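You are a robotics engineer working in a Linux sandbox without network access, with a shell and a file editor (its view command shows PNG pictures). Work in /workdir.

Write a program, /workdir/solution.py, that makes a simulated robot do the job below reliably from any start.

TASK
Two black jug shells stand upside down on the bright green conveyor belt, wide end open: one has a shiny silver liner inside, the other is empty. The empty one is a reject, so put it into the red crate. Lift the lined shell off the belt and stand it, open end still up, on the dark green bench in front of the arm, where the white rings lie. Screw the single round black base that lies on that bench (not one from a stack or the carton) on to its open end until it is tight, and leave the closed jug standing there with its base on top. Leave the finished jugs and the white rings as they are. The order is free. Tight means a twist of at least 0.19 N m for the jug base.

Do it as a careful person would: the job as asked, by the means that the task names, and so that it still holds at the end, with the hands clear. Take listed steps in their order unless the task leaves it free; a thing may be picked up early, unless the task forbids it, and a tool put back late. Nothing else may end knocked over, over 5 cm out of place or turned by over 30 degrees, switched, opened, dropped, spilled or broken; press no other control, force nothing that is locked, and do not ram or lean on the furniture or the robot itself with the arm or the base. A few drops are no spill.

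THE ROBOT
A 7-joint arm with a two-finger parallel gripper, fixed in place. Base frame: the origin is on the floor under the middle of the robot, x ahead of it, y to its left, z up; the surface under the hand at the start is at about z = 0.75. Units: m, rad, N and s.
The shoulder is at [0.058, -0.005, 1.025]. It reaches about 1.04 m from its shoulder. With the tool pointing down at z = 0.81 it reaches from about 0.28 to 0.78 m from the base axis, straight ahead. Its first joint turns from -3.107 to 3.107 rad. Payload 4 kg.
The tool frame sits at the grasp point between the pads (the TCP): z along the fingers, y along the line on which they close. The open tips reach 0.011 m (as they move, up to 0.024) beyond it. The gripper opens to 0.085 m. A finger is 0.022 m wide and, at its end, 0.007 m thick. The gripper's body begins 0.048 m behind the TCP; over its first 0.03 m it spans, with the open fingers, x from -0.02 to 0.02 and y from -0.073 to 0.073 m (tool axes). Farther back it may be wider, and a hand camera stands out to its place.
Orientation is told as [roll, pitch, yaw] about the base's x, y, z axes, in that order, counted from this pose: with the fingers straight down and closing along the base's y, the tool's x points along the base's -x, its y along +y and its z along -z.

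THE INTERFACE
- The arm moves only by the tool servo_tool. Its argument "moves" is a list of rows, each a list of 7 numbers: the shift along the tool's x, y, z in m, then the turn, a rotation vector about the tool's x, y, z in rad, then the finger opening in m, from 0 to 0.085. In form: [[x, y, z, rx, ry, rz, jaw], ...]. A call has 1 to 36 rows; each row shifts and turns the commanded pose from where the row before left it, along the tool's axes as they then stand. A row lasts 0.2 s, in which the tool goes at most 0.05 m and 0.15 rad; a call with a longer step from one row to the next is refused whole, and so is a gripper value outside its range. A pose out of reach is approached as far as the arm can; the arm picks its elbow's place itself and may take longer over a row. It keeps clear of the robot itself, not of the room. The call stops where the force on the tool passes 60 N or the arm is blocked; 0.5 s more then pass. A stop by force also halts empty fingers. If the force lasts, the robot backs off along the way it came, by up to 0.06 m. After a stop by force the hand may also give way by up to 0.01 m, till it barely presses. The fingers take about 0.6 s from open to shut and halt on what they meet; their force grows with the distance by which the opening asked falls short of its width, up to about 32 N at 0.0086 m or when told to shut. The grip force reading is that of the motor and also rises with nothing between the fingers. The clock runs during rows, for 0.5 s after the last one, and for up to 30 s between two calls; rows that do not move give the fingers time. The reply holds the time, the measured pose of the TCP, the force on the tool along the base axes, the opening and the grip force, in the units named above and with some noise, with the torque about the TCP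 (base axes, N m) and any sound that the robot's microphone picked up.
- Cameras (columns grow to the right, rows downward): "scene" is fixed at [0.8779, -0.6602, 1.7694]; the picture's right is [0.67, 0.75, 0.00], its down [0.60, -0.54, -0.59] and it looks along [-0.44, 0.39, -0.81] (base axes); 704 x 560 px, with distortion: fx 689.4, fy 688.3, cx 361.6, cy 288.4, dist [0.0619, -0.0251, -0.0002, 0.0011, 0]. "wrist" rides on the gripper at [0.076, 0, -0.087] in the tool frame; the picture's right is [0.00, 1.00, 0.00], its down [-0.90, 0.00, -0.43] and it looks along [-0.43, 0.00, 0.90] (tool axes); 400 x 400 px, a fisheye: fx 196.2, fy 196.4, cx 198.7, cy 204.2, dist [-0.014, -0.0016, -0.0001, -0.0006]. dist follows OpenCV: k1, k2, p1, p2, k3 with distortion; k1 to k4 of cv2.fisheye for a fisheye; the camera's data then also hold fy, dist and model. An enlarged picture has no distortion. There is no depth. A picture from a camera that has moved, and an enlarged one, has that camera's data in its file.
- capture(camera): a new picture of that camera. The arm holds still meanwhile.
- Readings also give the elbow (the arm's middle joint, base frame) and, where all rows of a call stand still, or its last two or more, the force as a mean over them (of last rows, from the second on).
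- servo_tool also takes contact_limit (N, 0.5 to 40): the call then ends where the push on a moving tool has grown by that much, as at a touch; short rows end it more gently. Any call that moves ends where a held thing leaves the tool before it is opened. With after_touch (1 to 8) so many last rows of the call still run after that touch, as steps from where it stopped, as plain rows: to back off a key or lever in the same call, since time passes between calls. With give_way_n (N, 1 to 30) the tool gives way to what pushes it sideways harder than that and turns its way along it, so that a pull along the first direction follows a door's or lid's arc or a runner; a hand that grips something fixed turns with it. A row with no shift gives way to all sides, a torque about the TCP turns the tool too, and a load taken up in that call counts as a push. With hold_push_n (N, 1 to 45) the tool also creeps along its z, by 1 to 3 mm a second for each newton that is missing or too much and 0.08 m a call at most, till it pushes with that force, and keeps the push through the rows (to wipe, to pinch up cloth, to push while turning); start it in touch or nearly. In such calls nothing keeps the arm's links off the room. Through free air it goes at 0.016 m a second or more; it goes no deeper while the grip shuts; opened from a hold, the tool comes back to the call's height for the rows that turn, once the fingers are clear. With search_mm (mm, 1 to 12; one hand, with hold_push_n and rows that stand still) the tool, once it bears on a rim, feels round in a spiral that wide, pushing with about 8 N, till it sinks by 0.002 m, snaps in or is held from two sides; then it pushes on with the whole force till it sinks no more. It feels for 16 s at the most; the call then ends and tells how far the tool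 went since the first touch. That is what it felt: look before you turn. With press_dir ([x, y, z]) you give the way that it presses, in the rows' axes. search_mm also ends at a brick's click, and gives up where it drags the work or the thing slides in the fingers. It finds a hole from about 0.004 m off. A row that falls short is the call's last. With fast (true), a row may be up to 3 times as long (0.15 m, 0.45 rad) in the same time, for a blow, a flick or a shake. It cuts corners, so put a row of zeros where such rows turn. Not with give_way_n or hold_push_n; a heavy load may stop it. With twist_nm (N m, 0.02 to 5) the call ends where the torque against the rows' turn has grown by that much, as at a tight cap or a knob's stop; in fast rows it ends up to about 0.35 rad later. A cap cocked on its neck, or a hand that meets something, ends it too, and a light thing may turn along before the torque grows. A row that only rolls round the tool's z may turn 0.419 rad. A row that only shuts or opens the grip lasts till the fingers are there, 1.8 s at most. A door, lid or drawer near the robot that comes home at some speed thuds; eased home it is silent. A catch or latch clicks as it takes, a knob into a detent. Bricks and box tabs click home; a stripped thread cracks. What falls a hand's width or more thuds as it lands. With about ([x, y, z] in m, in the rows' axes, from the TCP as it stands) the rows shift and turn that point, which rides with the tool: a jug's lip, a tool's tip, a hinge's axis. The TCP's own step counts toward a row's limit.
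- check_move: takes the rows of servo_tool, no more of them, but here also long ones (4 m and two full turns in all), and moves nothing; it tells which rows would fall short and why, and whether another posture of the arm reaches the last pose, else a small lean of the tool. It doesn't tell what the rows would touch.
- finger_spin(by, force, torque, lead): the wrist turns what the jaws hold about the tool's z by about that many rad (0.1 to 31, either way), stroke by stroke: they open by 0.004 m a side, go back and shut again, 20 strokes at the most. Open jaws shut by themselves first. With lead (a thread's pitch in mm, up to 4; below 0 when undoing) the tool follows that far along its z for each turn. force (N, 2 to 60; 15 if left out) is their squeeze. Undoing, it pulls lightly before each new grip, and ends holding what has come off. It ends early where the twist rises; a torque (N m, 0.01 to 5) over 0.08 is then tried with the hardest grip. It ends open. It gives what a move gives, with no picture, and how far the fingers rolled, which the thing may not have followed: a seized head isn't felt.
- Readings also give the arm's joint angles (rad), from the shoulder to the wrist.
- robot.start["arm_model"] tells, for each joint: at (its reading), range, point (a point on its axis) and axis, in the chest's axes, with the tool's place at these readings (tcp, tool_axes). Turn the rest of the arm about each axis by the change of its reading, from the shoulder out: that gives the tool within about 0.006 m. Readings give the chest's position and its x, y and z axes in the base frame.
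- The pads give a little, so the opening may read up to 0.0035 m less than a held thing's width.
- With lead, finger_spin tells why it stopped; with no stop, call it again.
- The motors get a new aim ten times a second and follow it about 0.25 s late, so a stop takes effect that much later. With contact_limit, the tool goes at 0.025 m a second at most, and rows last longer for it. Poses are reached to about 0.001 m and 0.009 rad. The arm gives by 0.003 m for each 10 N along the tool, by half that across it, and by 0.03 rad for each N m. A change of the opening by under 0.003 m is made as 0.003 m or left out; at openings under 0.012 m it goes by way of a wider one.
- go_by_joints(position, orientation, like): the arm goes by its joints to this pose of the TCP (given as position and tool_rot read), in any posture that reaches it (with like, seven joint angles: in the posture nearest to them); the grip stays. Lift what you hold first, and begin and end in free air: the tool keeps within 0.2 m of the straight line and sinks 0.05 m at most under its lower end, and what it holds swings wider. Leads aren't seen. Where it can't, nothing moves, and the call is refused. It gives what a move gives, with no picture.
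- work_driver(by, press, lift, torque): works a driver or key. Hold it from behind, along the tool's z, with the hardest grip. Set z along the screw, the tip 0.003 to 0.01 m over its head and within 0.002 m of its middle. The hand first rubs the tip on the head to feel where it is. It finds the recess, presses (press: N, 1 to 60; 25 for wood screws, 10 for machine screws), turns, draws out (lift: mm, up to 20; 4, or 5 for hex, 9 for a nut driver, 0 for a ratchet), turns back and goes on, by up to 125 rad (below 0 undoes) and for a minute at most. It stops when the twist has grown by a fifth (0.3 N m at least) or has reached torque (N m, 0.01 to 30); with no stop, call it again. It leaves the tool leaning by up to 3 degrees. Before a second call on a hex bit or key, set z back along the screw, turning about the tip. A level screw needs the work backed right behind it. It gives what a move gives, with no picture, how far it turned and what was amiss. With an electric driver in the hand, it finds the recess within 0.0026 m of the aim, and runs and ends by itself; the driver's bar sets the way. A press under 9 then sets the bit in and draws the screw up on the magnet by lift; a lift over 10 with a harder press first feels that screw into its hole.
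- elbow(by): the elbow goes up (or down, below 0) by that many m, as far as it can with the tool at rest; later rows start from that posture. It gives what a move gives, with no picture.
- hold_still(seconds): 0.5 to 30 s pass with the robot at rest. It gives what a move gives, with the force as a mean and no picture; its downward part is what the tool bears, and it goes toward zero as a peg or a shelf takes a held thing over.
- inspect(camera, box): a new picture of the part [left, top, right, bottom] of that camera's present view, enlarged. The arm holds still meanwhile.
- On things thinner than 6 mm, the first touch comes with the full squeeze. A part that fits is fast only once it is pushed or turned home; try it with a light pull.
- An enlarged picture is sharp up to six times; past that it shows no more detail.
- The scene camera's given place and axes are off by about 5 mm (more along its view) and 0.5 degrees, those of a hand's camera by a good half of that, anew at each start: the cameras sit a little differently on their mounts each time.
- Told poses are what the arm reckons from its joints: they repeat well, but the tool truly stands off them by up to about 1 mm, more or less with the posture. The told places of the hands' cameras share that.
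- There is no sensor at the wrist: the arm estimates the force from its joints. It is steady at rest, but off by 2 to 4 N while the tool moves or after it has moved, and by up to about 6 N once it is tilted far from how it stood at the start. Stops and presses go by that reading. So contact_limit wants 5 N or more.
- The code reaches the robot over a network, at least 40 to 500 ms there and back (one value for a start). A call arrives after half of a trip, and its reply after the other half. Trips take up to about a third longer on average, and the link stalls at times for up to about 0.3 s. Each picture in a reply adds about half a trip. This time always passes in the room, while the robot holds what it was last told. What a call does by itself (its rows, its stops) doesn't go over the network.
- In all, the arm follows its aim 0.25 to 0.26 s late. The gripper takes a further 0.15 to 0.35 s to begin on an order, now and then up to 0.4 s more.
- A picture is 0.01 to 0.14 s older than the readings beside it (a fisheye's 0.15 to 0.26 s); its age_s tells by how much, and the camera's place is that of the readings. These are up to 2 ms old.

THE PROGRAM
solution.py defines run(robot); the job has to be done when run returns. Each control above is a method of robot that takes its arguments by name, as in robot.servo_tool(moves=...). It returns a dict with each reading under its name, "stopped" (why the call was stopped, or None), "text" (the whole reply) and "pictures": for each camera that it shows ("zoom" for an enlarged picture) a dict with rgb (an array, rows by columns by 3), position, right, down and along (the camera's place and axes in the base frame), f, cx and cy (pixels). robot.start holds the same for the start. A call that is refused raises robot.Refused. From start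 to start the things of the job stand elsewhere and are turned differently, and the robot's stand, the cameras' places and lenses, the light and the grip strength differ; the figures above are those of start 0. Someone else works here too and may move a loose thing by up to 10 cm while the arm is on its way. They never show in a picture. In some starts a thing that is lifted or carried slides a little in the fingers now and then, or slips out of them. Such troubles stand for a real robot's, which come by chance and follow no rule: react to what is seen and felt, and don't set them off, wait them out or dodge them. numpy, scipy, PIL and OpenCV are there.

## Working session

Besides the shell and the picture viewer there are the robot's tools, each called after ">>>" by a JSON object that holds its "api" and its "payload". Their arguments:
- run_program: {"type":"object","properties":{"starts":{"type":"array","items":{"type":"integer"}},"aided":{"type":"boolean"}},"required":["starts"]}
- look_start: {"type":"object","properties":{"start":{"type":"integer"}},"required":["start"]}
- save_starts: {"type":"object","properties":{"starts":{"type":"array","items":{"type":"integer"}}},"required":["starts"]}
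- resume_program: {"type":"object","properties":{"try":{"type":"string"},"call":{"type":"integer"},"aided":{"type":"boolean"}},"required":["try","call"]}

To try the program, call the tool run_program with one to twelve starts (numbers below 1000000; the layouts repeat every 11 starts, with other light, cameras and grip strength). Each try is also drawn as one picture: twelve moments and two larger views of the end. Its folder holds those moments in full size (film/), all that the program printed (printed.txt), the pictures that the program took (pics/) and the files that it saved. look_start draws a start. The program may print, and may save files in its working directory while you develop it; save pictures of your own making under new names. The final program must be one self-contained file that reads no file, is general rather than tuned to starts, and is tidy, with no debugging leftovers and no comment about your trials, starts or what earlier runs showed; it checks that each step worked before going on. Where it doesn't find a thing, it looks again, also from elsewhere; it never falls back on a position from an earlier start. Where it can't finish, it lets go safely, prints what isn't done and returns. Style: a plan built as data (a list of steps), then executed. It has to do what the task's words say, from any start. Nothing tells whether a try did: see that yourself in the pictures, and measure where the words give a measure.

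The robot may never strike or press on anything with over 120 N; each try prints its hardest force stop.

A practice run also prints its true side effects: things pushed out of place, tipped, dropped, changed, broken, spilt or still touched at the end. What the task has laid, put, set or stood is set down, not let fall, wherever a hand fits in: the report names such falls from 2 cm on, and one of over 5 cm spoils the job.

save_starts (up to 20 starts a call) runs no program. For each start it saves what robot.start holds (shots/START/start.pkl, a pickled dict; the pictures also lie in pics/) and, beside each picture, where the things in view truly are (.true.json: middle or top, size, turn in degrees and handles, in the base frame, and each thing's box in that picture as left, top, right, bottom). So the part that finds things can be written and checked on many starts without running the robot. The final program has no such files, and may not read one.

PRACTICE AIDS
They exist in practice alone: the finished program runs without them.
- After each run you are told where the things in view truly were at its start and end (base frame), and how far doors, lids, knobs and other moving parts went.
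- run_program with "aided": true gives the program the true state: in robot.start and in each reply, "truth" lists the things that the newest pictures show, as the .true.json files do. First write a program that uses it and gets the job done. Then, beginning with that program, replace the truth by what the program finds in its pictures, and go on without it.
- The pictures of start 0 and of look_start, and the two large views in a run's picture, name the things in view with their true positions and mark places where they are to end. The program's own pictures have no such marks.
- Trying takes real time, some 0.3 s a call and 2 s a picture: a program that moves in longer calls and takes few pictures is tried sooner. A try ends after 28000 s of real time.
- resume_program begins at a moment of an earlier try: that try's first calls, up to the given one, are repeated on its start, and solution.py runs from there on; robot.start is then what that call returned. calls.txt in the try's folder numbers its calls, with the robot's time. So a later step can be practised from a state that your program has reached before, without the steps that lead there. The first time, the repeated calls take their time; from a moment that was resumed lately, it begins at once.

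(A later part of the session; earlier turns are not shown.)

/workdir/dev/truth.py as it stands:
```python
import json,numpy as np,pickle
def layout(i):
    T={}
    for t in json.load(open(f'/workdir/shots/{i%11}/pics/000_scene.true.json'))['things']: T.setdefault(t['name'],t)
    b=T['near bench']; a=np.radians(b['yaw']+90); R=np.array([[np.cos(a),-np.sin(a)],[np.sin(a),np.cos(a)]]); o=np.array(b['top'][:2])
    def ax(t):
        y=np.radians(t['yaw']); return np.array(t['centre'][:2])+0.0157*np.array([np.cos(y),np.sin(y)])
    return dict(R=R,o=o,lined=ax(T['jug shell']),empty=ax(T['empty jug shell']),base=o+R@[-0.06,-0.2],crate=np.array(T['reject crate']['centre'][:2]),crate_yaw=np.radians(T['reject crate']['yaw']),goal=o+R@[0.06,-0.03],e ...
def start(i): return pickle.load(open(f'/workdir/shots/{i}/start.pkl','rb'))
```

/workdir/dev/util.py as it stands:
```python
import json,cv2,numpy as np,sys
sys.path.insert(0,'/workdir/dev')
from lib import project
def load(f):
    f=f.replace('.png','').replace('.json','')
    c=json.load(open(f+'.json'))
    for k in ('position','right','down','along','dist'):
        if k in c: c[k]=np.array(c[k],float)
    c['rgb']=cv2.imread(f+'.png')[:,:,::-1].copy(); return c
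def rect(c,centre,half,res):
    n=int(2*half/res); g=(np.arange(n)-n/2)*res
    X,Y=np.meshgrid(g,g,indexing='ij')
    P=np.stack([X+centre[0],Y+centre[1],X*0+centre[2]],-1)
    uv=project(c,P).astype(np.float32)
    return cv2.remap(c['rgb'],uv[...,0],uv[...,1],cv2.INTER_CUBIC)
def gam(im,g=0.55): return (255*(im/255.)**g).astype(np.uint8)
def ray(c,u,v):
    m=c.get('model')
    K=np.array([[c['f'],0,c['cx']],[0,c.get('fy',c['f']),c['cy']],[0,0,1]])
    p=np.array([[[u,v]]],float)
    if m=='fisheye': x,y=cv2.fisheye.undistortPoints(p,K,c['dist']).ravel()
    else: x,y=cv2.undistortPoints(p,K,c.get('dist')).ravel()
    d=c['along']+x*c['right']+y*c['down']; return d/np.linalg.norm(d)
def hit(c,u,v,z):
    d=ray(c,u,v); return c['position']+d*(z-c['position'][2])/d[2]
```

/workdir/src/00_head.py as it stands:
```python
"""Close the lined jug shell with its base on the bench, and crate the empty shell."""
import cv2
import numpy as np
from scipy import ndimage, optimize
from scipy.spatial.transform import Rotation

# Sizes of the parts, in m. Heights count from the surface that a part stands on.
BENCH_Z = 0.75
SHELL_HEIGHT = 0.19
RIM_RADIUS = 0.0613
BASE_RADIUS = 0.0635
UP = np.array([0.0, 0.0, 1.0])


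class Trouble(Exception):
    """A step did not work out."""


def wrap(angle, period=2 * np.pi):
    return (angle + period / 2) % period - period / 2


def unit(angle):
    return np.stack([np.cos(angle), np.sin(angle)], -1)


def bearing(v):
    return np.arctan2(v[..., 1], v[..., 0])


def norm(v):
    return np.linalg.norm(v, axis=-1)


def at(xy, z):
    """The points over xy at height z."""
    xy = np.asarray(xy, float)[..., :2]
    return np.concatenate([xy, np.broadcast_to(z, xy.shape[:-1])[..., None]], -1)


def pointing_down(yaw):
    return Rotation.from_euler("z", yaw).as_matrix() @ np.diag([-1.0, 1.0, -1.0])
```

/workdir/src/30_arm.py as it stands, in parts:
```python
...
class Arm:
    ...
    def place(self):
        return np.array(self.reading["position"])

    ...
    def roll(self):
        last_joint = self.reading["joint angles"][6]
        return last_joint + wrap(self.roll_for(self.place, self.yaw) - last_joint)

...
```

View /workdir/dev/t.png

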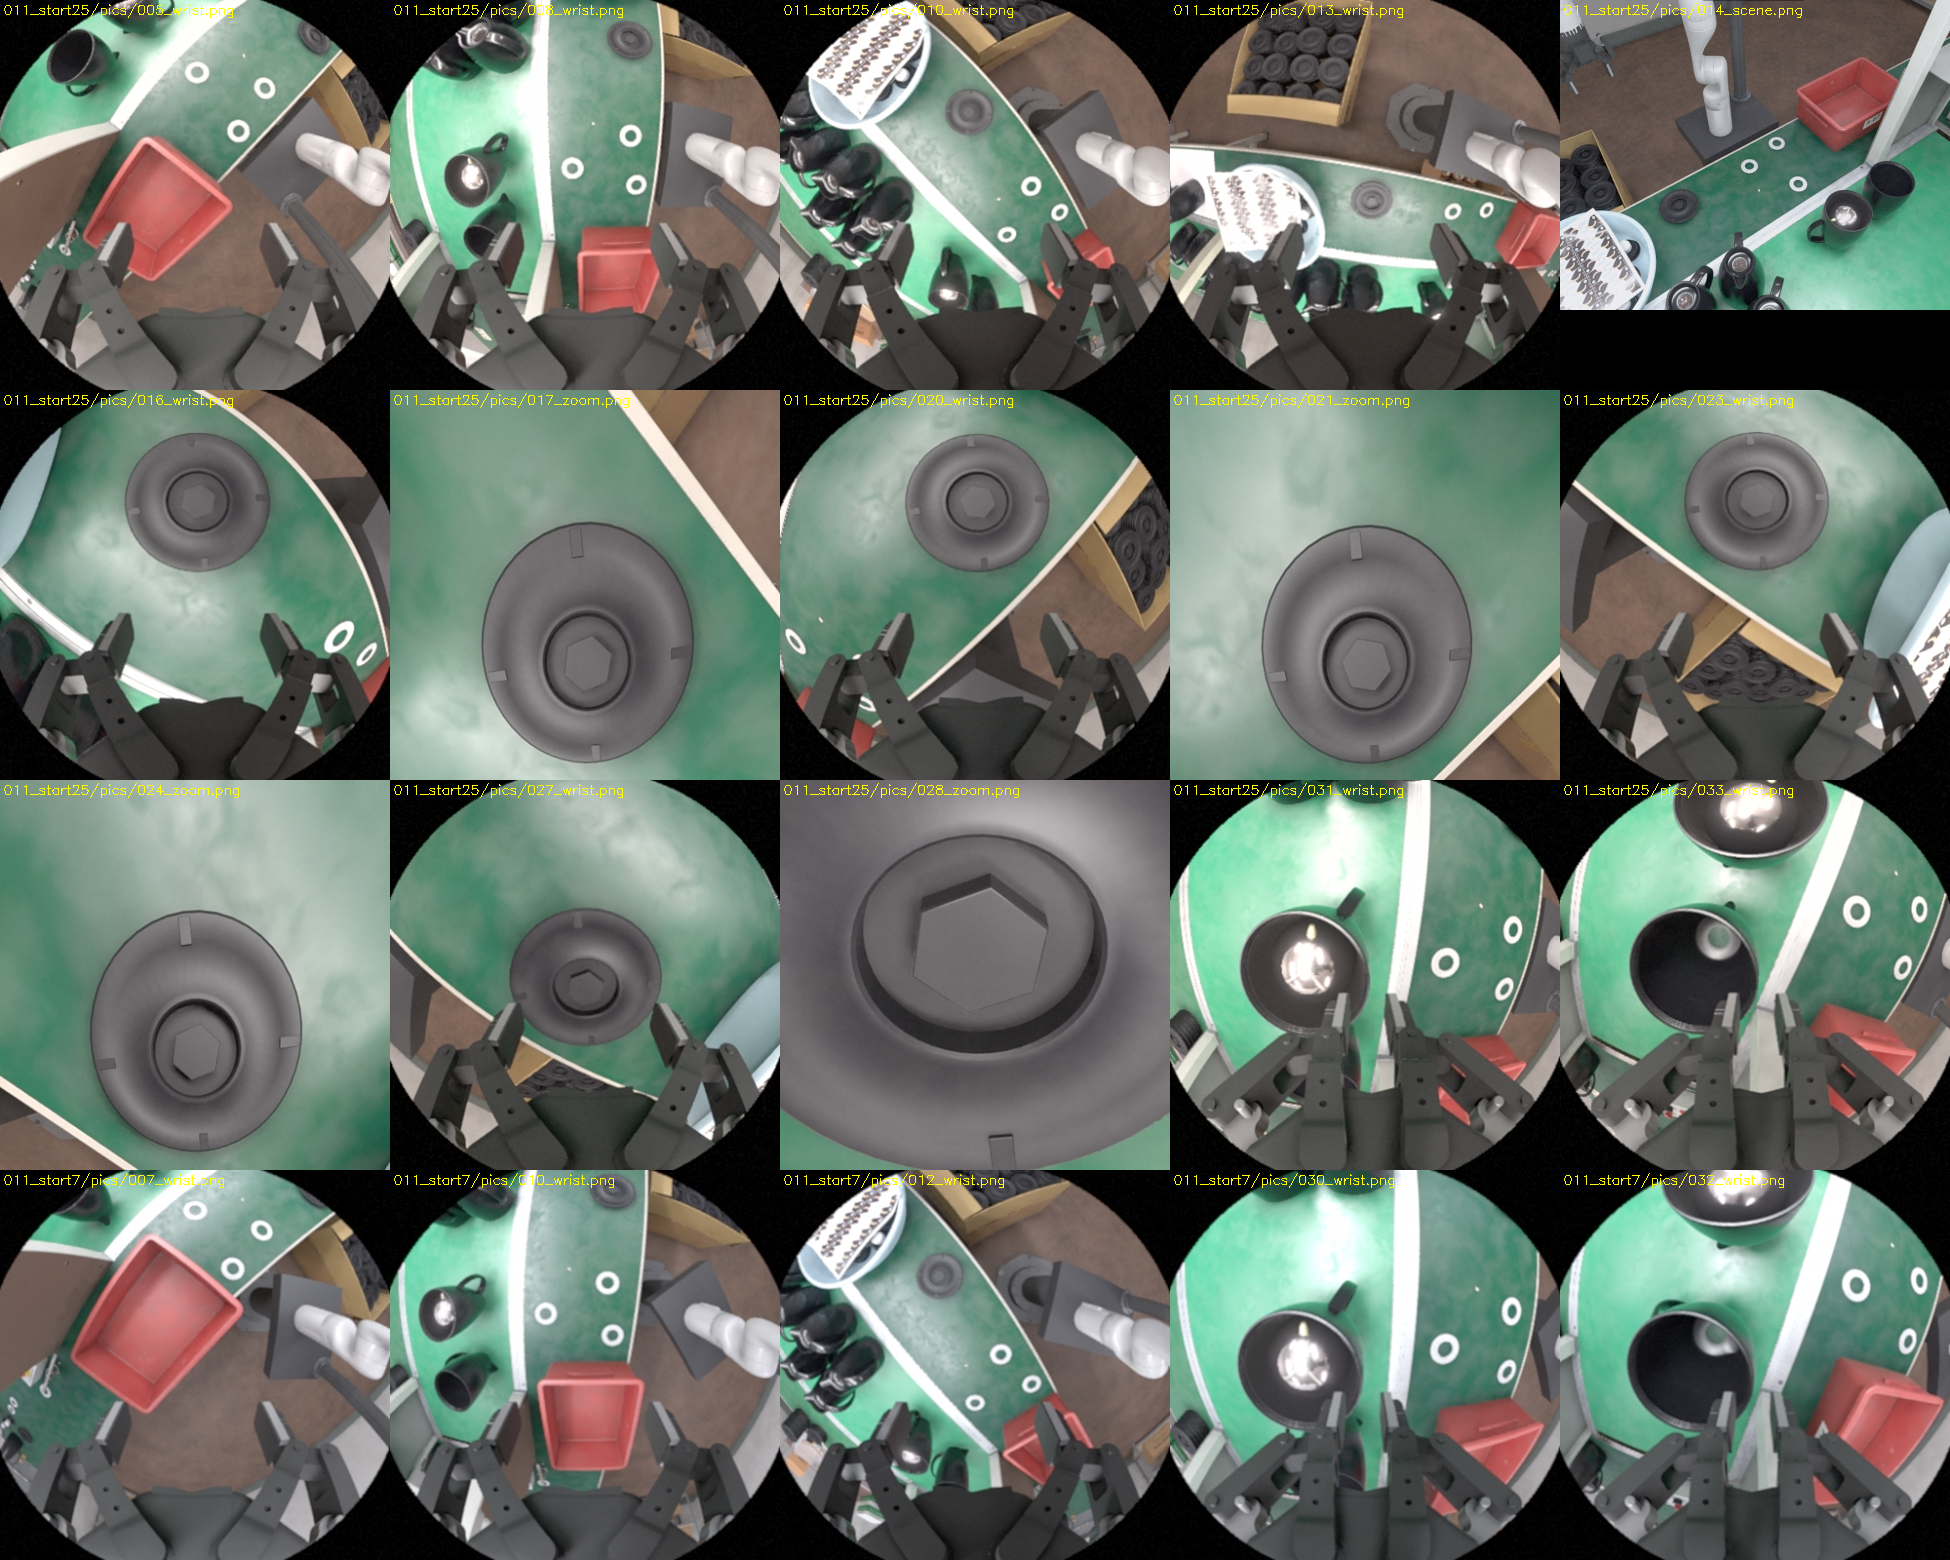

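```bash
cd /workdir; cat > src/10_view.py <<'E'

# ---------------------------------------------------------------- pictures

class View:
    """A picture with its camera, read at points of the room."""

    def __init__(self, picture, hand=None, shift=0.0):
        self.camera = picture
        self.rgb = np.asarray(picture["rgb"], np.float32)
        self.eye = np.asarray(picture["position"], float) + shift
        self.axes = np.array([picture["right"], picture["down"], picture["along"]], float).T
        self.hand = hand

    def pixels(self, points):
        """Where the points show in the picture, and whether the lens takes them in."""
        camera = self.camera
        x, y, z = np.moveaxis((points - self.eye) @ self.axes, -1, 0)
        out = np.hypot(x, y) + 1e-9
        angle, k = np.arctan2(out, z), camera.get("dist")
        if camera.get("model") == "fisheye":
            scale = angle * np.polyval([*k[3::-1], 1], angle ** 2) / out
            x, y = x * scale, y * scale
        else:
            scale = np.tan(np.minimum(angle, 1.1)) / out
            x, y = x * scale, y * scale
            if k is not None:
                r2 = np.minimum(x * x + y * y, 1.0)
                bend = 1 + k[0] * r2 + k[1] * r2 ** 2 + k[4] * r2 ** 3
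                x, y = (x * bend + 2 * k[2] * x * y + k[3] * (r2 + 2 * x * x),
                        y * bend + 2 * k[3] * x * y + k[2] * (r2 + 2 * y * y))
        u = camera["f"] * x + camera["cx"]
        v = (camera.get("fy") or camera["f"]) * y + camera["cy"]
        return u, v, angle < 1.08

    def behind_hand(self, points):
        """Whether the gripper stands between the wrist camera and the points."""
        if self.hand is None:
            return np.zeros(points.shape[:-1], bool)
        axes, opening = self.hand
        x, y, z = np.moveaxis((points - self.eye) @ axes, -1, 0)
        way = (CAMERA_OUT - 0.012) / np.maximum(-x, 1e-6)
        side, back = np.abs(y * way) - opening / 2, CAMERA_BACK + tip_length(opening) + 0.009 - z * way
        return (back > 0.05) | (back > 0) & (side > -0.005 - 0.55 * back) & (side < 0.012 + 0.9 * back)

    def colours(self, points):
        """The colours at a 2-D array of points, and which of them are in sight."""
        u, v, taken = self.pixels(points)
        rows, columns = self.rgb.shape[:2]
        seen = taken & (u > 1) & (v > 1) & (u < columns - 2) & (v < rows - 2) & ~self.behind_hand(points)
        rgb = cv2.remap(self.rgb, u.astype(np.float32), v.astype(np.float32), cv2.INTER_CUBIC,
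                        borderMode=cv2.BORDER_REPLICATE)
        return np.clip(rgb, 0, 255), seen

    def grain(self, points):
        """The size of a pixel on a level surface at the points."""
        ray = points - self.eye
        return norm(ray) ** 2 / np.maximum(-ray[..., 2], 1e-3) / self.camera["f"]


def grid(low, high, cell):
    """Points of the floor plan, x along the first axis."""
    return np.stack(np.meshgrid(*(np.arange(a, b + cell / 2, cell) for a, b in zip(low, high)), indexing="ij"), -1)


def grid_round(centre, half, cell):
    half = np.ceil(half / cell) * cell
    return grid(np.asarray(centre)[:2] - half, np.asarray(centre)[:2] + half, cell)


def greenness(rgb):
    return (rgb[..., 1] - 0.7 * rgb[..., 0] - 0.3 * rgb[..., 2]) / (rgb[..., 1] + 20)


def is_green(rgb):
    return (greenness(rgb) > 0.1) & (rgb[..., 1] > rgb[..., 2])


def is_red(rgb):
    r, g, b = np.moveaxis(rgb, -1, 0)
    return (r > 1.35 * g + 18) & (g - b < 0.25 * (r - g))


def is_black(rgb, limit=110):
    return (rgb.max(-1) < limit) & (np.ptp(rgb, axis=-1) < 8 + 0.2 * rgb.max(-1))


def shade(rgb):
    return np.log(rgb.mean(-1) + 12)


def slide(image, kernel):
    """The mean of the image under the kernel, at each place."""
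    kernel = (kernel / np.abs(kernel).sum()).astype(np.float32)
    return cv2.filter2D(image.astype(np.float32), -1, kernel, borderType=cv2.BORDER_CONSTANT)


def edge_field(rgb, seen, blur, soft):
    """Edges as complex numbers: twice their direction, and a strength that levels off at 1."""
    field, power = 0, 0
    for layer in np.moveaxis(np.log(rgb + 12), -1, 0):
        slope = (ndimage.gaussian_filter(layer, blur, order=(1, 0))
                 + 1j * ndimage.gaussian_filter(layer, blur, order=(0, 1)))
        field, power = field + slope ** 2 / 3, power + np.abs(slope) ** 2 / 3
    return seen * field / (power + soft ** 2)


def circle_support(rgb, seen, radius, cell):
    """For each place as a centre: how much of the circle runs along edges, and how much is in sight."""
    offsets = grid_round((0, 0), radius + 3 * cell, cell)
    band = np.exp(-0.5 * ((norm(offsets) - radius) / (0.8 * cell)) ** 2)
    field, twice = edge_field(rgb, seen, 0.8, 0.025), 2 * bearing(offsets)
    support = slide(field.real, band * np.cos(twice)) + slide(field.imag, band * np.sin(twice))
    return support * 2 / np.pi, slide(seen, band)


def ring_share(mask, seen, inner, outer, cell):
    distance = norm(grid_round((0, 0), outer, cell))
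    ring = 1.0 * ((distance >= inner) & (distance <= outer))
    return slide(mask & seen, ring) / (slide(seen, ring) + 1e-3)


def peaks(score, places, least, apart):
    """The best places, each with its score, best first."""
    found, score = [], score.copy()
    while score.max() > least:
        best = np.unravel_index(score.argmax(), score.shape)
        found.append((places[best], float(score[best])))
        score[norm(places - places[best]) < apart] = -np.inf
    return found

E
cat > src/20_find.py <<'E'

# ---------------------------------------------------------------- finding things

def find_circles(views, places, z, radius, likeness, least):
    """Level circles at height z on which the views agree, best first."""
    cell = places[1, 0, 0] - places[0, 0, 0]
    total, weights = 0, 0
    for view in views:
        rgb, seen = view.colours(at(places, z))
        support, in_sight = circle_support(rgb, seen, radius, cell)
        score = support / np.maximum(in_sight, 0.7) * likeness(rgb, seen, cell)
        slack = 0.006 if view.hand else 0.02
        if len(views) > 1:
            score = 0.9 * ndimage.maximum_filter(score, 2 * round(slack / cell) + 1) + 0.1 * score
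        weight = np.clip(2 * in_sight - 1, 0, 1) ** 2 / np.maximum(view.grain(at(places, z)) / 0.003, 1) ** 3
        total, weights = total + weight * score, weights + weight
    return peaks(total / (weights + 0.02), places, least, 1.5 * radius)


def find_rims(views, places, z, least=0.4):
    def likeness(rgb, seen, cell):
        return ring_share(is_black(rgb), seen, 0.042, 0.056, cell)
    return find_circles(views, places, z, RIM_RADIUS, likeness, least)


def find_bases(views, places, least=0.4):
    def likeness(rgb, seen, cell):
        around = ring_share(is_green(rgb), seen, BASE_RADIUS + 0.008, BASE_RADIUS + 0.02, cell)
        return ring_share(is_black(rgb, 150), seen, 0, BASE_RADIUS - 0.006, cell) * np.minimum(around / 0.6, 1)
    return find_circles(views, places, BENCH_Z + FLANGE_HEIGHT, BASE_RADIUS, likeness, least)

E
python3 - <<'E'
s=open('/workdir/src/00_head.py').read()
s=s.replace("UP = np","FLANGE_HEIGHT = 0.011\nCAMERA_OUT = 0.076\nCAMERA_BACK = 0.087\nUP = np")
s+='''
def tip_length(opening):
    """How far the fingertips reach beyond the tool's point."""
    return np.interp(opening, [0.0, 0.03, 0.06, 0.085], [0.024, 0.0235, 0.019, 0.011])

'''
open('/workdir/src/00_head.py','w').write(s)
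E
cat > dev/off.py <<'E'
import sys,glob,time
sys.path.insert(0,'/workdir/dev')
from util import load,gam
from truth import layout,start
for f in sorted(glob.glob('/workdir/src/*.py')): exec(compile(open(f).read(),f,'exec'))
def DBG(*a): pass
CAM=np.array([[0,1,0],[-0.9025,0,-0.4306],[-0.4306,0,0.9025]]).T
def V(f,opening=0.085):
    c=load(f); wrist=c['position'][2]<1.42
    v=View(c)
    if wrist: v.hand=(v.axes@CAM.T,opening)
    return v
def pics(run,kind='*'): return [f for f in sorted(glob.glob(f'/workdir/runs/{run}/pics/*_{kind}.png')) if '/000_' not in f]
def show(ims,n,out='/workdir/dev/t.png'):
    ims=[np.clip(i if i.ndim==3 else np.dstack([i]*3),0,255).astype(np.uint8) for i in ims]
    H=max(i.shape[0] for i in ims);W=max(i.shape[1] for i in ims)
    ims=[np.pad(i,((0,H-i.shape[0]),(0,W-i.shape[1]),(0,0))) for i in ims]
    while len(ims)%n: ims.append(ims[0]*0)
    cv2.imwrite(out,np.vstack([np.hstack(ims[k:k+n]) for k in range(0,len(ims),n)])[:,:,::-1])
np.set_printoptions(precision=4,suppress=True,linewidth=200)
E
cat > dev/t1.py <<'E'
exec(open('/workdir/dev/off.py').read())
G=grid((-0.25,-0.85),(1.0,0.75),0.003)
for i in (6,12,15,20,25,7):
    L=layout(i); run=f'011_start{i}'
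    W=[V(f) for f in pics(run,'wrist')[:4]]; S=[V(f) for f in pics(run,'scene')]
    for nm,vs in (('w',W),('ws',W+S)):
        t=time.time()
        r=find_rims(vs,G,0.943,0.25); b=find_bases(vs,G,0.2)
        print(i,nm,[(round(s,2),round(1000*min(norm(p-L['lined']),norm(p-L['empty'])))) for p,s in r[:4]],[(round(s,2),round(1000*norm(p-L['base']))) for p,s in b[:3]],round(time.time()-t,1))
E
python3 dev/t1.py
```

```text
6 w [(0.82, 1), (0.72, 2), (0.28, 440), (0.27, 619)] [(0.78, 4), (0.44, 355), (0.38, 369)] 1.3
6 ws [(0.83, 7), (0.75, 5), (0.26, 953), (0.26, 543)] [(0.81, 4), (0.37, 360), (0.34, 376)] 1.7
12 w [(0.82, 7), (0.79, 8), (0.36, 927), (0.36, 729)] [(0.81, 5), (0.37, 347), (0.34, 332)] 1.4
12 ws [(0.8, 7), (0.78, 7), (0.29, 967), (0.26, 927)] [(0.82, 8), (0.25, 775), (0.23, 643)] 1.8
15 w [(0.82, 8), (0.78, 7), (0.43, 887), (0.38, 981)] [(0.81, 7), (0.41, 330), (0.35, 345)] 1.5
15 ws [(0.79, 10), (0.73, 9), (0.31, 887), (0.3, 397)] [(0.8, 7), (0.29, 644), (0.25, 844)] 1.8
20 w [(0.81, 8), (0.77, 4), (0.44, 887), (0.38, 985)] [(0.8, 6), (0.43, 339), (0.35, 357)] 1.4
20 ws [(0.74, 4), (0.59, 11), (0.41, 887), (0.34, 985)] [(0.8, 6), (0.38, 339), (0.31, 360)] 1.7
25 w [(0.79, 7), (0.77, 9), (0.39, 891), (0.33, 958)] [(0.76, 6), (0.44, 349), (0.36, 332)] 1.4
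25 ws [(0.87, 3), (0.76, 9), (0.36, 895), (0.33, 958)] [(0.78, 9), (0.44, 349), (0.38, 326)] 1.8
7 w [(0.74, 5), (0.71, 3), (0.29, 603), (0.29, 439)] [(0.79, 2), (0.42, 356), (0.39, 341)] 1.5
7 ws [(0.84, 6), (0.8, 3), (0.3, 709), (0.28, 297)] [(0.81, 1), (0.33, 359), (0.27, 864)] 1.7
```

```bash
cd /workdir; cat > dev/t2.py <<'E'
exec(open('/workdir/dev/off.py').read())
ims=[]
A=np.linspace(-np.pi,np.pi,720,endpoint=False)
def polar(v,c,z,r0,r1):
    R=np.arange(r0,r1,0.0002)
    rgb,seen=v.colours(at(c+R[:,None,None]*unit(A)[None],z)); rgb=gam(rgb,0.6).astype(float); rgb[~seen]*=[1,0.5,0.5]; return rgb
for i in (6,12,15,25,7):
    L=layout(i); run=f'011_start{i}'
    W=pics(run,'wrist'); Z=pics(run,'zoom')
    ims.append(polar(V(W[-2],0.024),L['lined'],0.943,0.05,0.072)); ims.append(polar(V(W[-1],0.024),L['empty'],0.943,0.05,0.072))
    ims.append(polar(V(Z[0]),L['base'],0.761,0.054,0.074)); ims.append(polar(V(Z[0]),L['base'],0.761,0.012,0.034))
show(ims,2)
E
python3 dev/t2.py
```

```text
(no output)
```

View /workdir/dev/t.png

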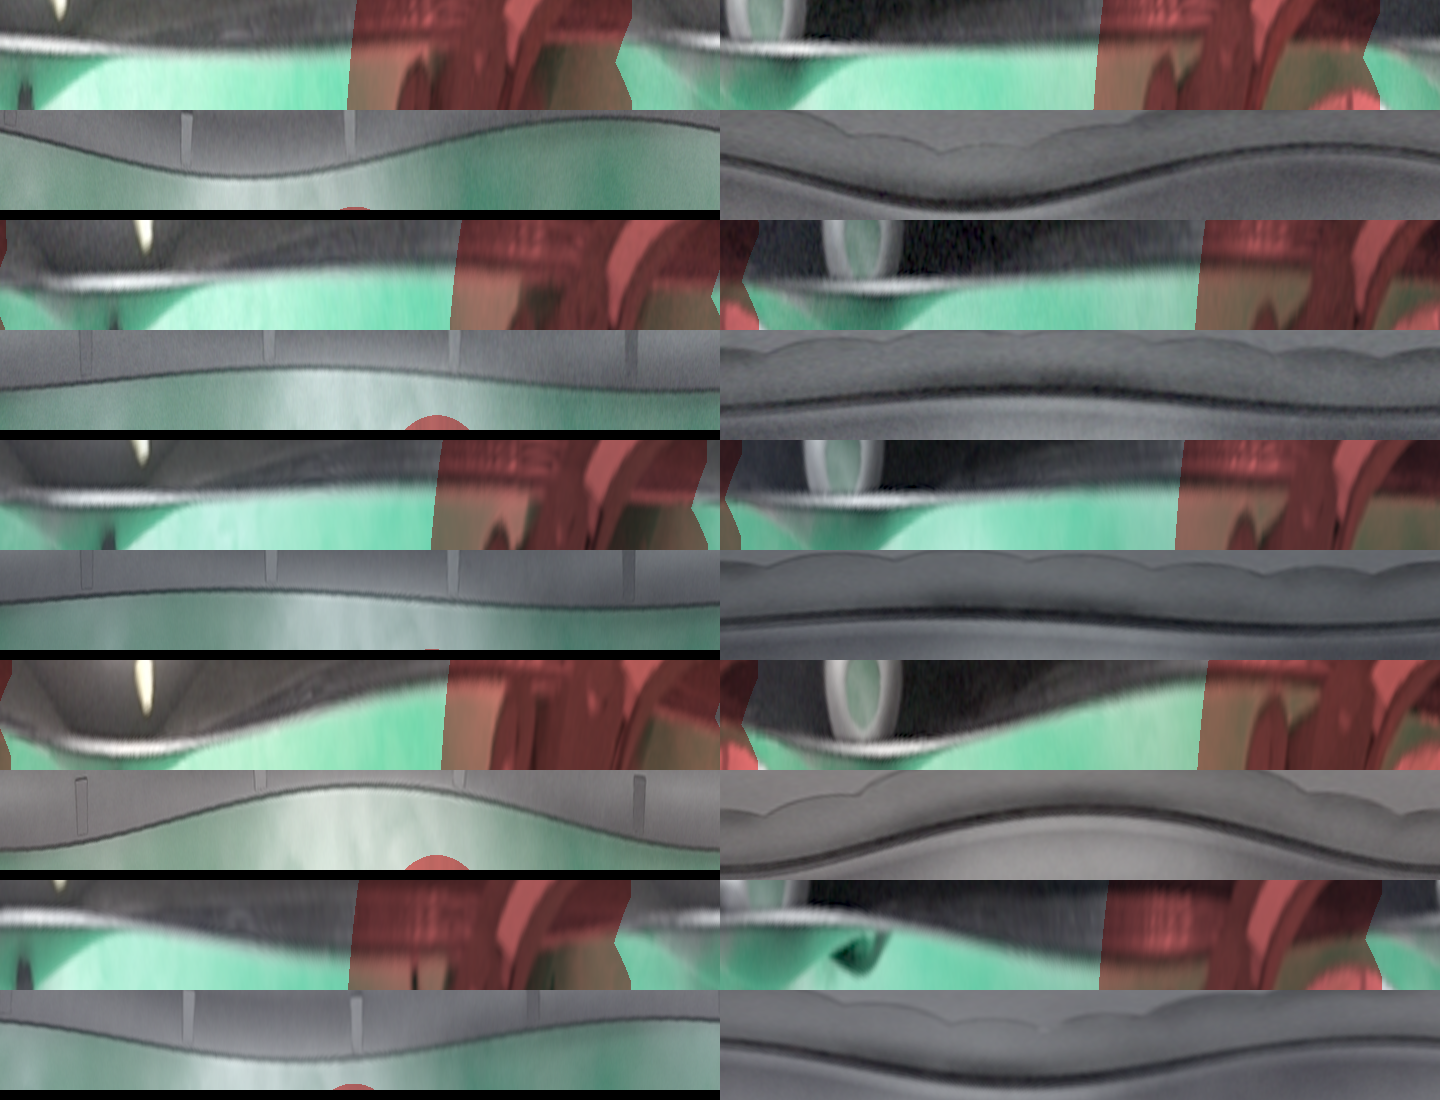

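```bash
cd /workdir; cat >> src/20_find.py <<'E'

def rising_edge(rgb):
    return ndimage.gaussian_filter(shade(rgb), (2.5, 1), order=(1, 0), mode=("nearest", "wrap")) / 0.006


def light_line(rgb):
    grey = np.log(rgb.min(-1) + 12)
    return -ndimage.gaussian_filter(grey, (5, 1), order=(2, 0), mode=("nearest", "wrap"), truncate=5) / 0.001


def fit_circle(view, centre, z, radius, feature):
    """A level circle of known radius near a guess: its centre in space, and the share of it that was seen."""
    angles = np.linspace(0, 2 * np.pi, 180, endpoint=False)
    rays, basis = np.arange(len(angles)), np.column_stack([unit(angles), np.ones(len(angles))])
    offsets = np.arange(-0.016, 0.016, 0.0002)
    circle = np.array([*centre[:2], radius])
    for span in (0.005, 0.001):
        points = circle[:2] + (circle[2] + offsets)[:, None, None] * unit(angles)
        rgb, seen = view.colours(at(points, z))
        response = feature(rgb) * ndimage.minimum_filter(seen, (15, 1))
        ticks = np.arange(-span, span + 1e-6, 0.0005)
        shifts = np.stack(np.meshgrid(ticks, ticks, ticks), -1).reshape(-1, 3)
        index = np.round((shifts @ basis.T - offsets[0]) / 0.0002).astype(int)
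        shift = shifts[np.log1p(np.maximum(response, 0))[index, rays].sum(1).argmax()]
        near = np.maximum(response, 0) * (np.abs(offsets[:, None] - basis @ shift) < 0.0012)
        found = near.max(0) > 1
        if found.sum() < 20:
            return at(centre, z), 0.0
        reach = (offsets @ near[:, found] ** 4) / (near[:, found] ** 4).sum(0)
        fit = optimize.least_squares(lambda s: (basis[found] @ s - reach) / 0.0003, shift, loss="cauchy")
        circle += fit.x
    middle = view.eye + (at(circle, z) - view.eye) * radius / circle[2]
    return middle, float(np.sum(np.abs(fit.fun) < 2) / len(angles))


def hexagon_turn(view, centre):
    """The direction across the flats of the base's hexagon, whose top is at centre."""
    places = grid_round(centre, 0.02, 0.0003)
    rgb, seen = view.colours(at(places, centre[2]))
    field = edge_field(rgb, seen & (norm(places - centre[:2]) < 0.0175), 1.3, 0.03)
    sixfold = np.sum(np.abs(field) * np.exp(3j * np.angle(field)))
    return np.angle(sixfold) / 6, float(np.abs(sixfold) / (np.abs(field).sum() + 1e-6))


def liner_shine(views, centre):
    """How much of the place where a liner's top would be is bright, seen from the side."""
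    places = grid_round(centre, 0.015, 0.002)
    shares = []
    for view in views:
        rgb, seen = view.colours(at(places, centre[2] - 0.015))
        ray = centre - view.eye
        if seen.mean() > 0.8 and 0.35 < norm(ray[:2]) / -ray[2] < 2:
            shares.append(np.mean(rgb.min(-1)[seen] > 100))
    return float(np.mean(shares)) if shares else None


def handle_direction(views, rim):
    """Which way the handle points from the axis of a standing shell."""
    angles = np.linspace(-np.pi, np.pi, 180, endpoint=False)
    foot = rim[2] - SHELL_HEIGHT
    points = at(rim[:2] + HANDLE[:, :1, None] * unit(angles), foot + HANDLE[:, 1:])
    score = np.zeros(len(angles))
    for view in views:
        rgb, seen = view.colours(points)
        ray = points - view.eye
        for radius, height in PROFILE:
            crossing = view.eye + ray * ((foot + height - view.eye[2]) / ray[..., 2:])
            seen &= norm(crossing[..., :2] - rim[:2]) > radius + 0.006
        light = np.log(rgb[..., 1] + 12)
        beside = np.minimum(np.roll(light, 8, 1), np.roll(light, -8, 1))
        score += (seen * (np.clip(beside - light, 0, 0.6) - 0.2)).sum(0)
    return angles[ndimage.gaussian_filter1d(score, 1.5, mode="wrap").argmax()]


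def find_crate(views, places):
    """The middle of the crate and the direction of its length, or None."""
    cell = places[1, 0, 0] - places[0, 0, 0]
    votes, counts = 0, 0
    for view in views:
        rgb, seen = view.colours(at(places, BENCH_Z + CRATE_HEIGHT))
        weight = (1.0 if view.hand else 0.3) * (seen & (np.ptp(rgb, axis=-1) > 6 + 0.15 * rgb.max(-1)))
        votes, counts = votes + weight * (2.0 * is_red(rgb) - 1), counts + weight
    red = votes / (counts + 0.05)
    offsets = grid_round((0, 0), norm(CRATE_HALF) + 0.04, cell)
    best = (0.3, None)
    for turn in np.radians(np.arange(0, 180, 3)):
        outside = (np.abs(offsets @ unit(turn + np.array([0, np.pi / 2])).T) - CRATE_HALF).max(-1)
        score = slide(red, -np.tanh(outside / cell) * np.exp(-(outside / 0.025) ** 2) + 0.1 * (outside < 0))
        if score.max() > best[0]:
            best = (score.max(), (places[np.unravel_index(score.argmax(), score.shape)], turn))
    DBG("crate", best)
    return best[1]


def share_of_views(views, places, z, test):
    """For each place at height z, the share of the views that show it in which its colour passes the test."""
    passed, counts = 0, 0
    for view in views:
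        rgb, seen = view.colours(at(places, z))
        weight = seen / view.grain(at(places, z))
        passed, counts = passed + weight * test(rgb), counts + weight
    return passed / (counts + 1)


def bench_room(views, places, base):
    """For each place on the bench that the base lies on, the distance to the nearest thing or edge."""
    patches, _ = ndimage.label(ndimage.binary_opening(share_of_views(views, places, BENCH_Z, is_green) > 0.4,
                                                      iterations=2))
    beside = patches[(np.abs(norm(places - base[:2]) - BASE_RADIUS - 0.02) < 0.01) & (patches > 0)]
    if not beside.size:
        raise Trouble("the bench is not to be seen")
    rest, _ = ndimage.label(patches != np.bincount(beside).argmax())
    cell = places[1, 0, 0] - places[0, 0, 0]
    specks = np.bincount(rest.ravel()) * cell ** 2 < 0.02 ** 2
    return ndimage.distance_transform_edt((rest == 0) | specks[rest]) * cell

E
python3 - <<'E'
s=open('/workdir/src/00_head.py').read()
s=s.replace("UP = np","""CRATE_HALF = np.array([0.18, 0.13])
CRATE_HEIGHT = 0.14
PROFILE = np.array([[0.036, 0.0], [0.039, 0.02], [0.046, 0.04], [0.052, 0.06], [0.057, 0.08], [0.061, 0.1],
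                    [0.063, 0.12], [0.0645, 0.145], [0.064, 0.17], [0.0625, 0.19]])
HANDLE = np.array([[0.066, 0.014], [0.078, 0.022], [0.087, 0.035], [0.091, 0.048], [0.091, 0.062], [0.089, 0.078],
                   [0.085, 0.094], [0.078, 0.11]])
UP = np""")
open('/workdir/src/00_head.py','w').write(s)
E
cat > dev/t1.py <<'E'
exec(open('/workdir/dev/off.py').read())
G=grid((-0.25,-0.85),(1.0,0.75),0.003); G2=grid((-0.25,-0.85),(1.0,0.75),0.005)
ims=[];ims2=[]
def DBG(*a): print('   ',a[1][0])
for i in (6,12,15,20,25,7):
    L=layout(i); run=f'011_start{i}'
    W=[V(f) for f in pics(run,'wrist')]; S=[V(f) for f in pics(run,'scene')]; Z=[V(f) for f in pics(run,'zoom')]
    for v in W[-2:]: v.hand=(v.hand[0],0.024)
    for nm,vs in (('raw',W[4:7]),('zoom',Z[:3])):
        A=[];b=[];q=[]
        for v in vs:
            p,s=find_bases([v],grid_round(L['base'],0.12,0.002))[0]
            c,qq=fit_circle(v,p,0.761,BASE_RADIUS,rising_edge); q.append(round(qq,2))
            A.append(np.hstack([np.eye(3)[:,:2],-v.hand[0]])); b.append(c-[0,0,0.761])
        x=np.linalg.lstsq(np.vstack(A),np.hstack(b),rcond=None)[0]
        print(i,nm,q,'err',(x[:2]-L['base'])*1000,'shift',x[2:]*1000,'res',((np.vstack(A)@x-np.hstack(b))*1000).round(2))
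    for v in W+Z: v.eye=v.eye+v.hand[0]@x[2:]
    h,q=hexagon_turn(Z[3],at(x[:2],0.766)); print('   hex',np.degrees(wrap(h-bearing(L['R'][:,0]),np.pi/3)).round(1),round(q,2),'oblique base',(fit_circle(W[7],x[:2],0.761,BASE_RADIUS,rising_edge)[0]-at(x[:2],0.761))*1000)
    for v,n in ((W[-2],'lined'),(W[-1],'empty')):
        p,s=find_rims([v],grid_round(L[n],0.1,0.002),0.943)[0]
        c,q=fit_circle(v,p,0.943,RIM_RADIUS,light_line); c2,q2=fit_circle(v,p,0.943,RIM_RADIUS,rising_edge)
        hd=handle_direction(W[:4]+W[-2:],at(L[n],0.943)); th=np.radians(L['empty_yaw']) if n=='empty' else bearing(L['R'][:,0])+np.radians(60)
        print('  ',n,round(s,2),((c-at(L[n],0.943))*1000).round(1),round(q,2),((c2-at(L[n],0.943))*1000).round(1),round(q2,2),'shine',round(liner_shine(W[:4]+S,c),2),round(liner_shine([v],c),2),'handle',np.degrees(wrap(hd-th-np.pi)).round())
    for vs in (W[:4]+S,S):
        c=find_crate(vs,G2); print('   crate',c and ((c[0]-L['crate'])*1000,np.degrees(wrap(c[1]-L['crate_yaw'],np.pi)).round()))
    room=bench_room(W[:4],G,x[:2]); sh=share_of_views(W[:4],G,0.75,is_green)
    ims.append(np.dstack([room*1700,sh*200,(room>0)*255.]))
    print('   room',room.max(),L['R'].T@(G[np.unravel_index(room.argmax(),room.shape)]-L['o']))
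show(ims,3)
E
python3 dev/t1.py
```

```text
6 raw [1.0, 1.0, 1.0] err [-0.2642 -2.0201] shift [ 3.4879  3.0471 -3.7079] res [-0.06  0.01  0.11  0.07  0.04 -0.08 -0.01 -0.06 -0.03]
6 zoom [1.0, 1.0, 1.0] err [-0.3077 -2.0551] shift [ 3.6903  2.8115 -3.7895] res [-0.06  0.    0.12  0.06  0.05 -0.1  -0.   -0.06 -0.02]
   hex 0.0 0.29 oblique base [ 0.1636  0.4478 -0.7346]
   lined 0.63 [ 0.  -2.1 -0.8] 0.59 [ 2.6 -2.  -4.9] 0.61 shine 0.97 0.96 handle 3.0
   empty 0.59 [-1.4 -1.2  0.6] 0.58 [ 0.9 -0.4 -3.2] 0.57 shine 0.0 0.0 handle 1.0
    0.6766215
   crate (array([5., 3.]), np.float64(0.0))
    0.40474904
   crate (array([-30., -47.]), np.float64(0.0))
   room 0.1251758762701505 [ 0.0311 -0.0396]
12 raw [1.0, 1.0, 1.0] err [-1.5622  0.5373] shift [-0.6639 -0.5077  1.9958] res [-0.1   0.16 -0.01  0.27 -0.06  0.06 -0.16 -0.1  -0.04]
12 zoom [1.0, 1.0, 1.0] err [-1.4118  0.6302] shift [-0.2833 -0.903   2.0069] res [-0.09  0.01 -0.26  0.1   0.08  0.24 -0.01 -0.09  0.02]
   hex -0.2 0.33 oblique base [-0.6104  0.0089 -0.3741]
   lined 0.67 [-0.3 -0.3 -1.1] 0.57 [ 1.3  1.7 -5. ] 0.61 shine 0.93 0.97 handle -4.0
   empty 0.66 [-0.4 -1.7  0.8] 0.6 [ 0.6  0.5 -3.3] 0.62 shine 0.0 0.0 handle 4.0
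    0.63197076
   crate (array([-2., -9.]), np.float64(0.0))
    0.49617743
   crate (array([ 18., -64.]), np.float64(-90.0))
   room 0.12503199590504835 [ 0.025 -0.042]
15 raw [1.0, 1.0, 1.0] err [0.1435 1.7126] shift [-1.0467 -0.157   2.3701] res [-0.    0.12  0.02  0.13 -0.12 -0.01 -0.12 -0.   -0.01]
15 zoom [1.0, 1.0, 1.0] err [0.1275 1.8055] shift [-0.8353 -0.5129  2.2056] res [ 0.03  0.07  0.03  0.03 -0.1  -0.01 -0.07  0.03 -0.02]
   hex 0.7 0.4 oblique base [-0.3736  0.2098 -0.0381]
   lined 0.65 [ 0.8  0.7 -3.2] 0.61 [ 2.8  2.3 -7.2] 0.61 shine 0.75 0.96 handle 0.0
   empty 0.6 [ 0.   0.4 -1.9] 0.6 [ 1.2  2.3 -5.7] 0.62 shine 0.0 0.0 handle 4.0
    0.6417046
   crate (array([-7., -7.]), np.float64(-2.0))
    0.46725148
   crate (array([ 43., -77.]), np.float64(88.0))
   room 0.12303657992645937 [ 0.029 -0.038]
20 raw [1.0, 1.0, 1.0] err [-0.6136 -1.2098] shift [ 2.4838  2.7553 -1.246 ] res [ 0.16  0.22  0.21  0.06 -0.39 -0.08 -0.22  0.16 -0.13]
20 zoom [1.0, 1.0, 1.0] err [-0.5197 -1.4431] shift [ 3.2301  2.7075 -1.3381] res [-0.02 -0.05 -0.28 -0.03  0.07 -0.07  0.05 -0.02  0.35]
   hex 0.9 0.28 oblique base [0.0668 0.5031 0.3432]
   lined 0.65 [ 0.1 -3.  -1.5] 0.62 [ 2.  -1.3 -5.6] 0.61 shine 0.99 0.93 handle 4.0
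   empty 0.62 [-0.9 -4.6  0.7] 0.58 [ 0.6 -2.5 -3.5] 0.6 shine 0.0 0.0 handle 0.0
    0.5856676
   crate (array([4., 1.]), np.float64(2.0))
    0.43474934
   crate (array([-1., 11.]), np.float64(-1.0))
   room 0.12358397954427598 [ 0.032 -0.041]
25 raw [1.0, 1.0, 1.0] err [-1.0766  0.7493] shift [-4.9189 -2.3939  1.5975] res [-0.01  0.17 -0.3   0.18 -0.16  0.23 -0.17 -0.01  0.07]
25 zoom [1.0, 1.0, 1.0] err [-1.0539  0.7014] shift [-4.6263 -2.5745  1.3151] res [ 0.09  0.16 -0.09  0.07 -0.25  0.17 -0.16  0.09 -0.09]
   hex 0.6 0.39 oblique base [-0.1324  0.2816 -0.6216]
   lined 0.66 [-0.4 -0.9 -0.7] 0.58 [ 1.   0.7 -4.4] 0.59 shine 0.95 0.94 handle -2.0
   empty 0.7 [-0.5 -1.1 -0.1] 0.62 [ 0.   0.7 -3.5] 0.66 shine 0.0 0.0 handle 0.0
    0.6260698
   crate (array([0., 0.]), np.float64(0.0))
    0.48337558
   crate (array([-10.,   5.]), np.float64(0.0))
   room 0.11761377470347606 [ 0.019 -0.042]
7 raw [1.0, 1.0, 1.0] err [ 0.9014 -0.6225] shift [2.2763 1.2043 2.5799] res [ 0.11  0.34 -0.37  0.23 -0.45  0.37 -0.34  0.11  0.01]
7 zoom [1.0, 1.0, 1.0] err [ 1.0167 -0.7766] shift [2.5569 0.9417 2.5613] res [-0.1   0.14  0.11  0.24 -0.04 -0.08 -0.14 -0.1  -0.03]
   hex 1.3 0.36 oblique base [-0.1213 -0.0223 -0.2213]
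   lined 0.59 [ 1.2 -0.5 -0.8] 0.56 [ 3.9 -0.4 -5. ] 0.59 shine 0.92 0.96 handle 1.0
   empty 0.56 [0.5 0.4 1.6] 0.57 [ 2.7  1.4 -2.2] 0.59 shine 0.0 0.0 handle -1.0
    0.70385665
   crate (array([-3., -1.]), np.float64(-2.0))
    0.47454628
   crate (array([  2., -71.]), np.float64(88.0))
   room 0.1336600164596729 [-0.0198  0.8683]
```

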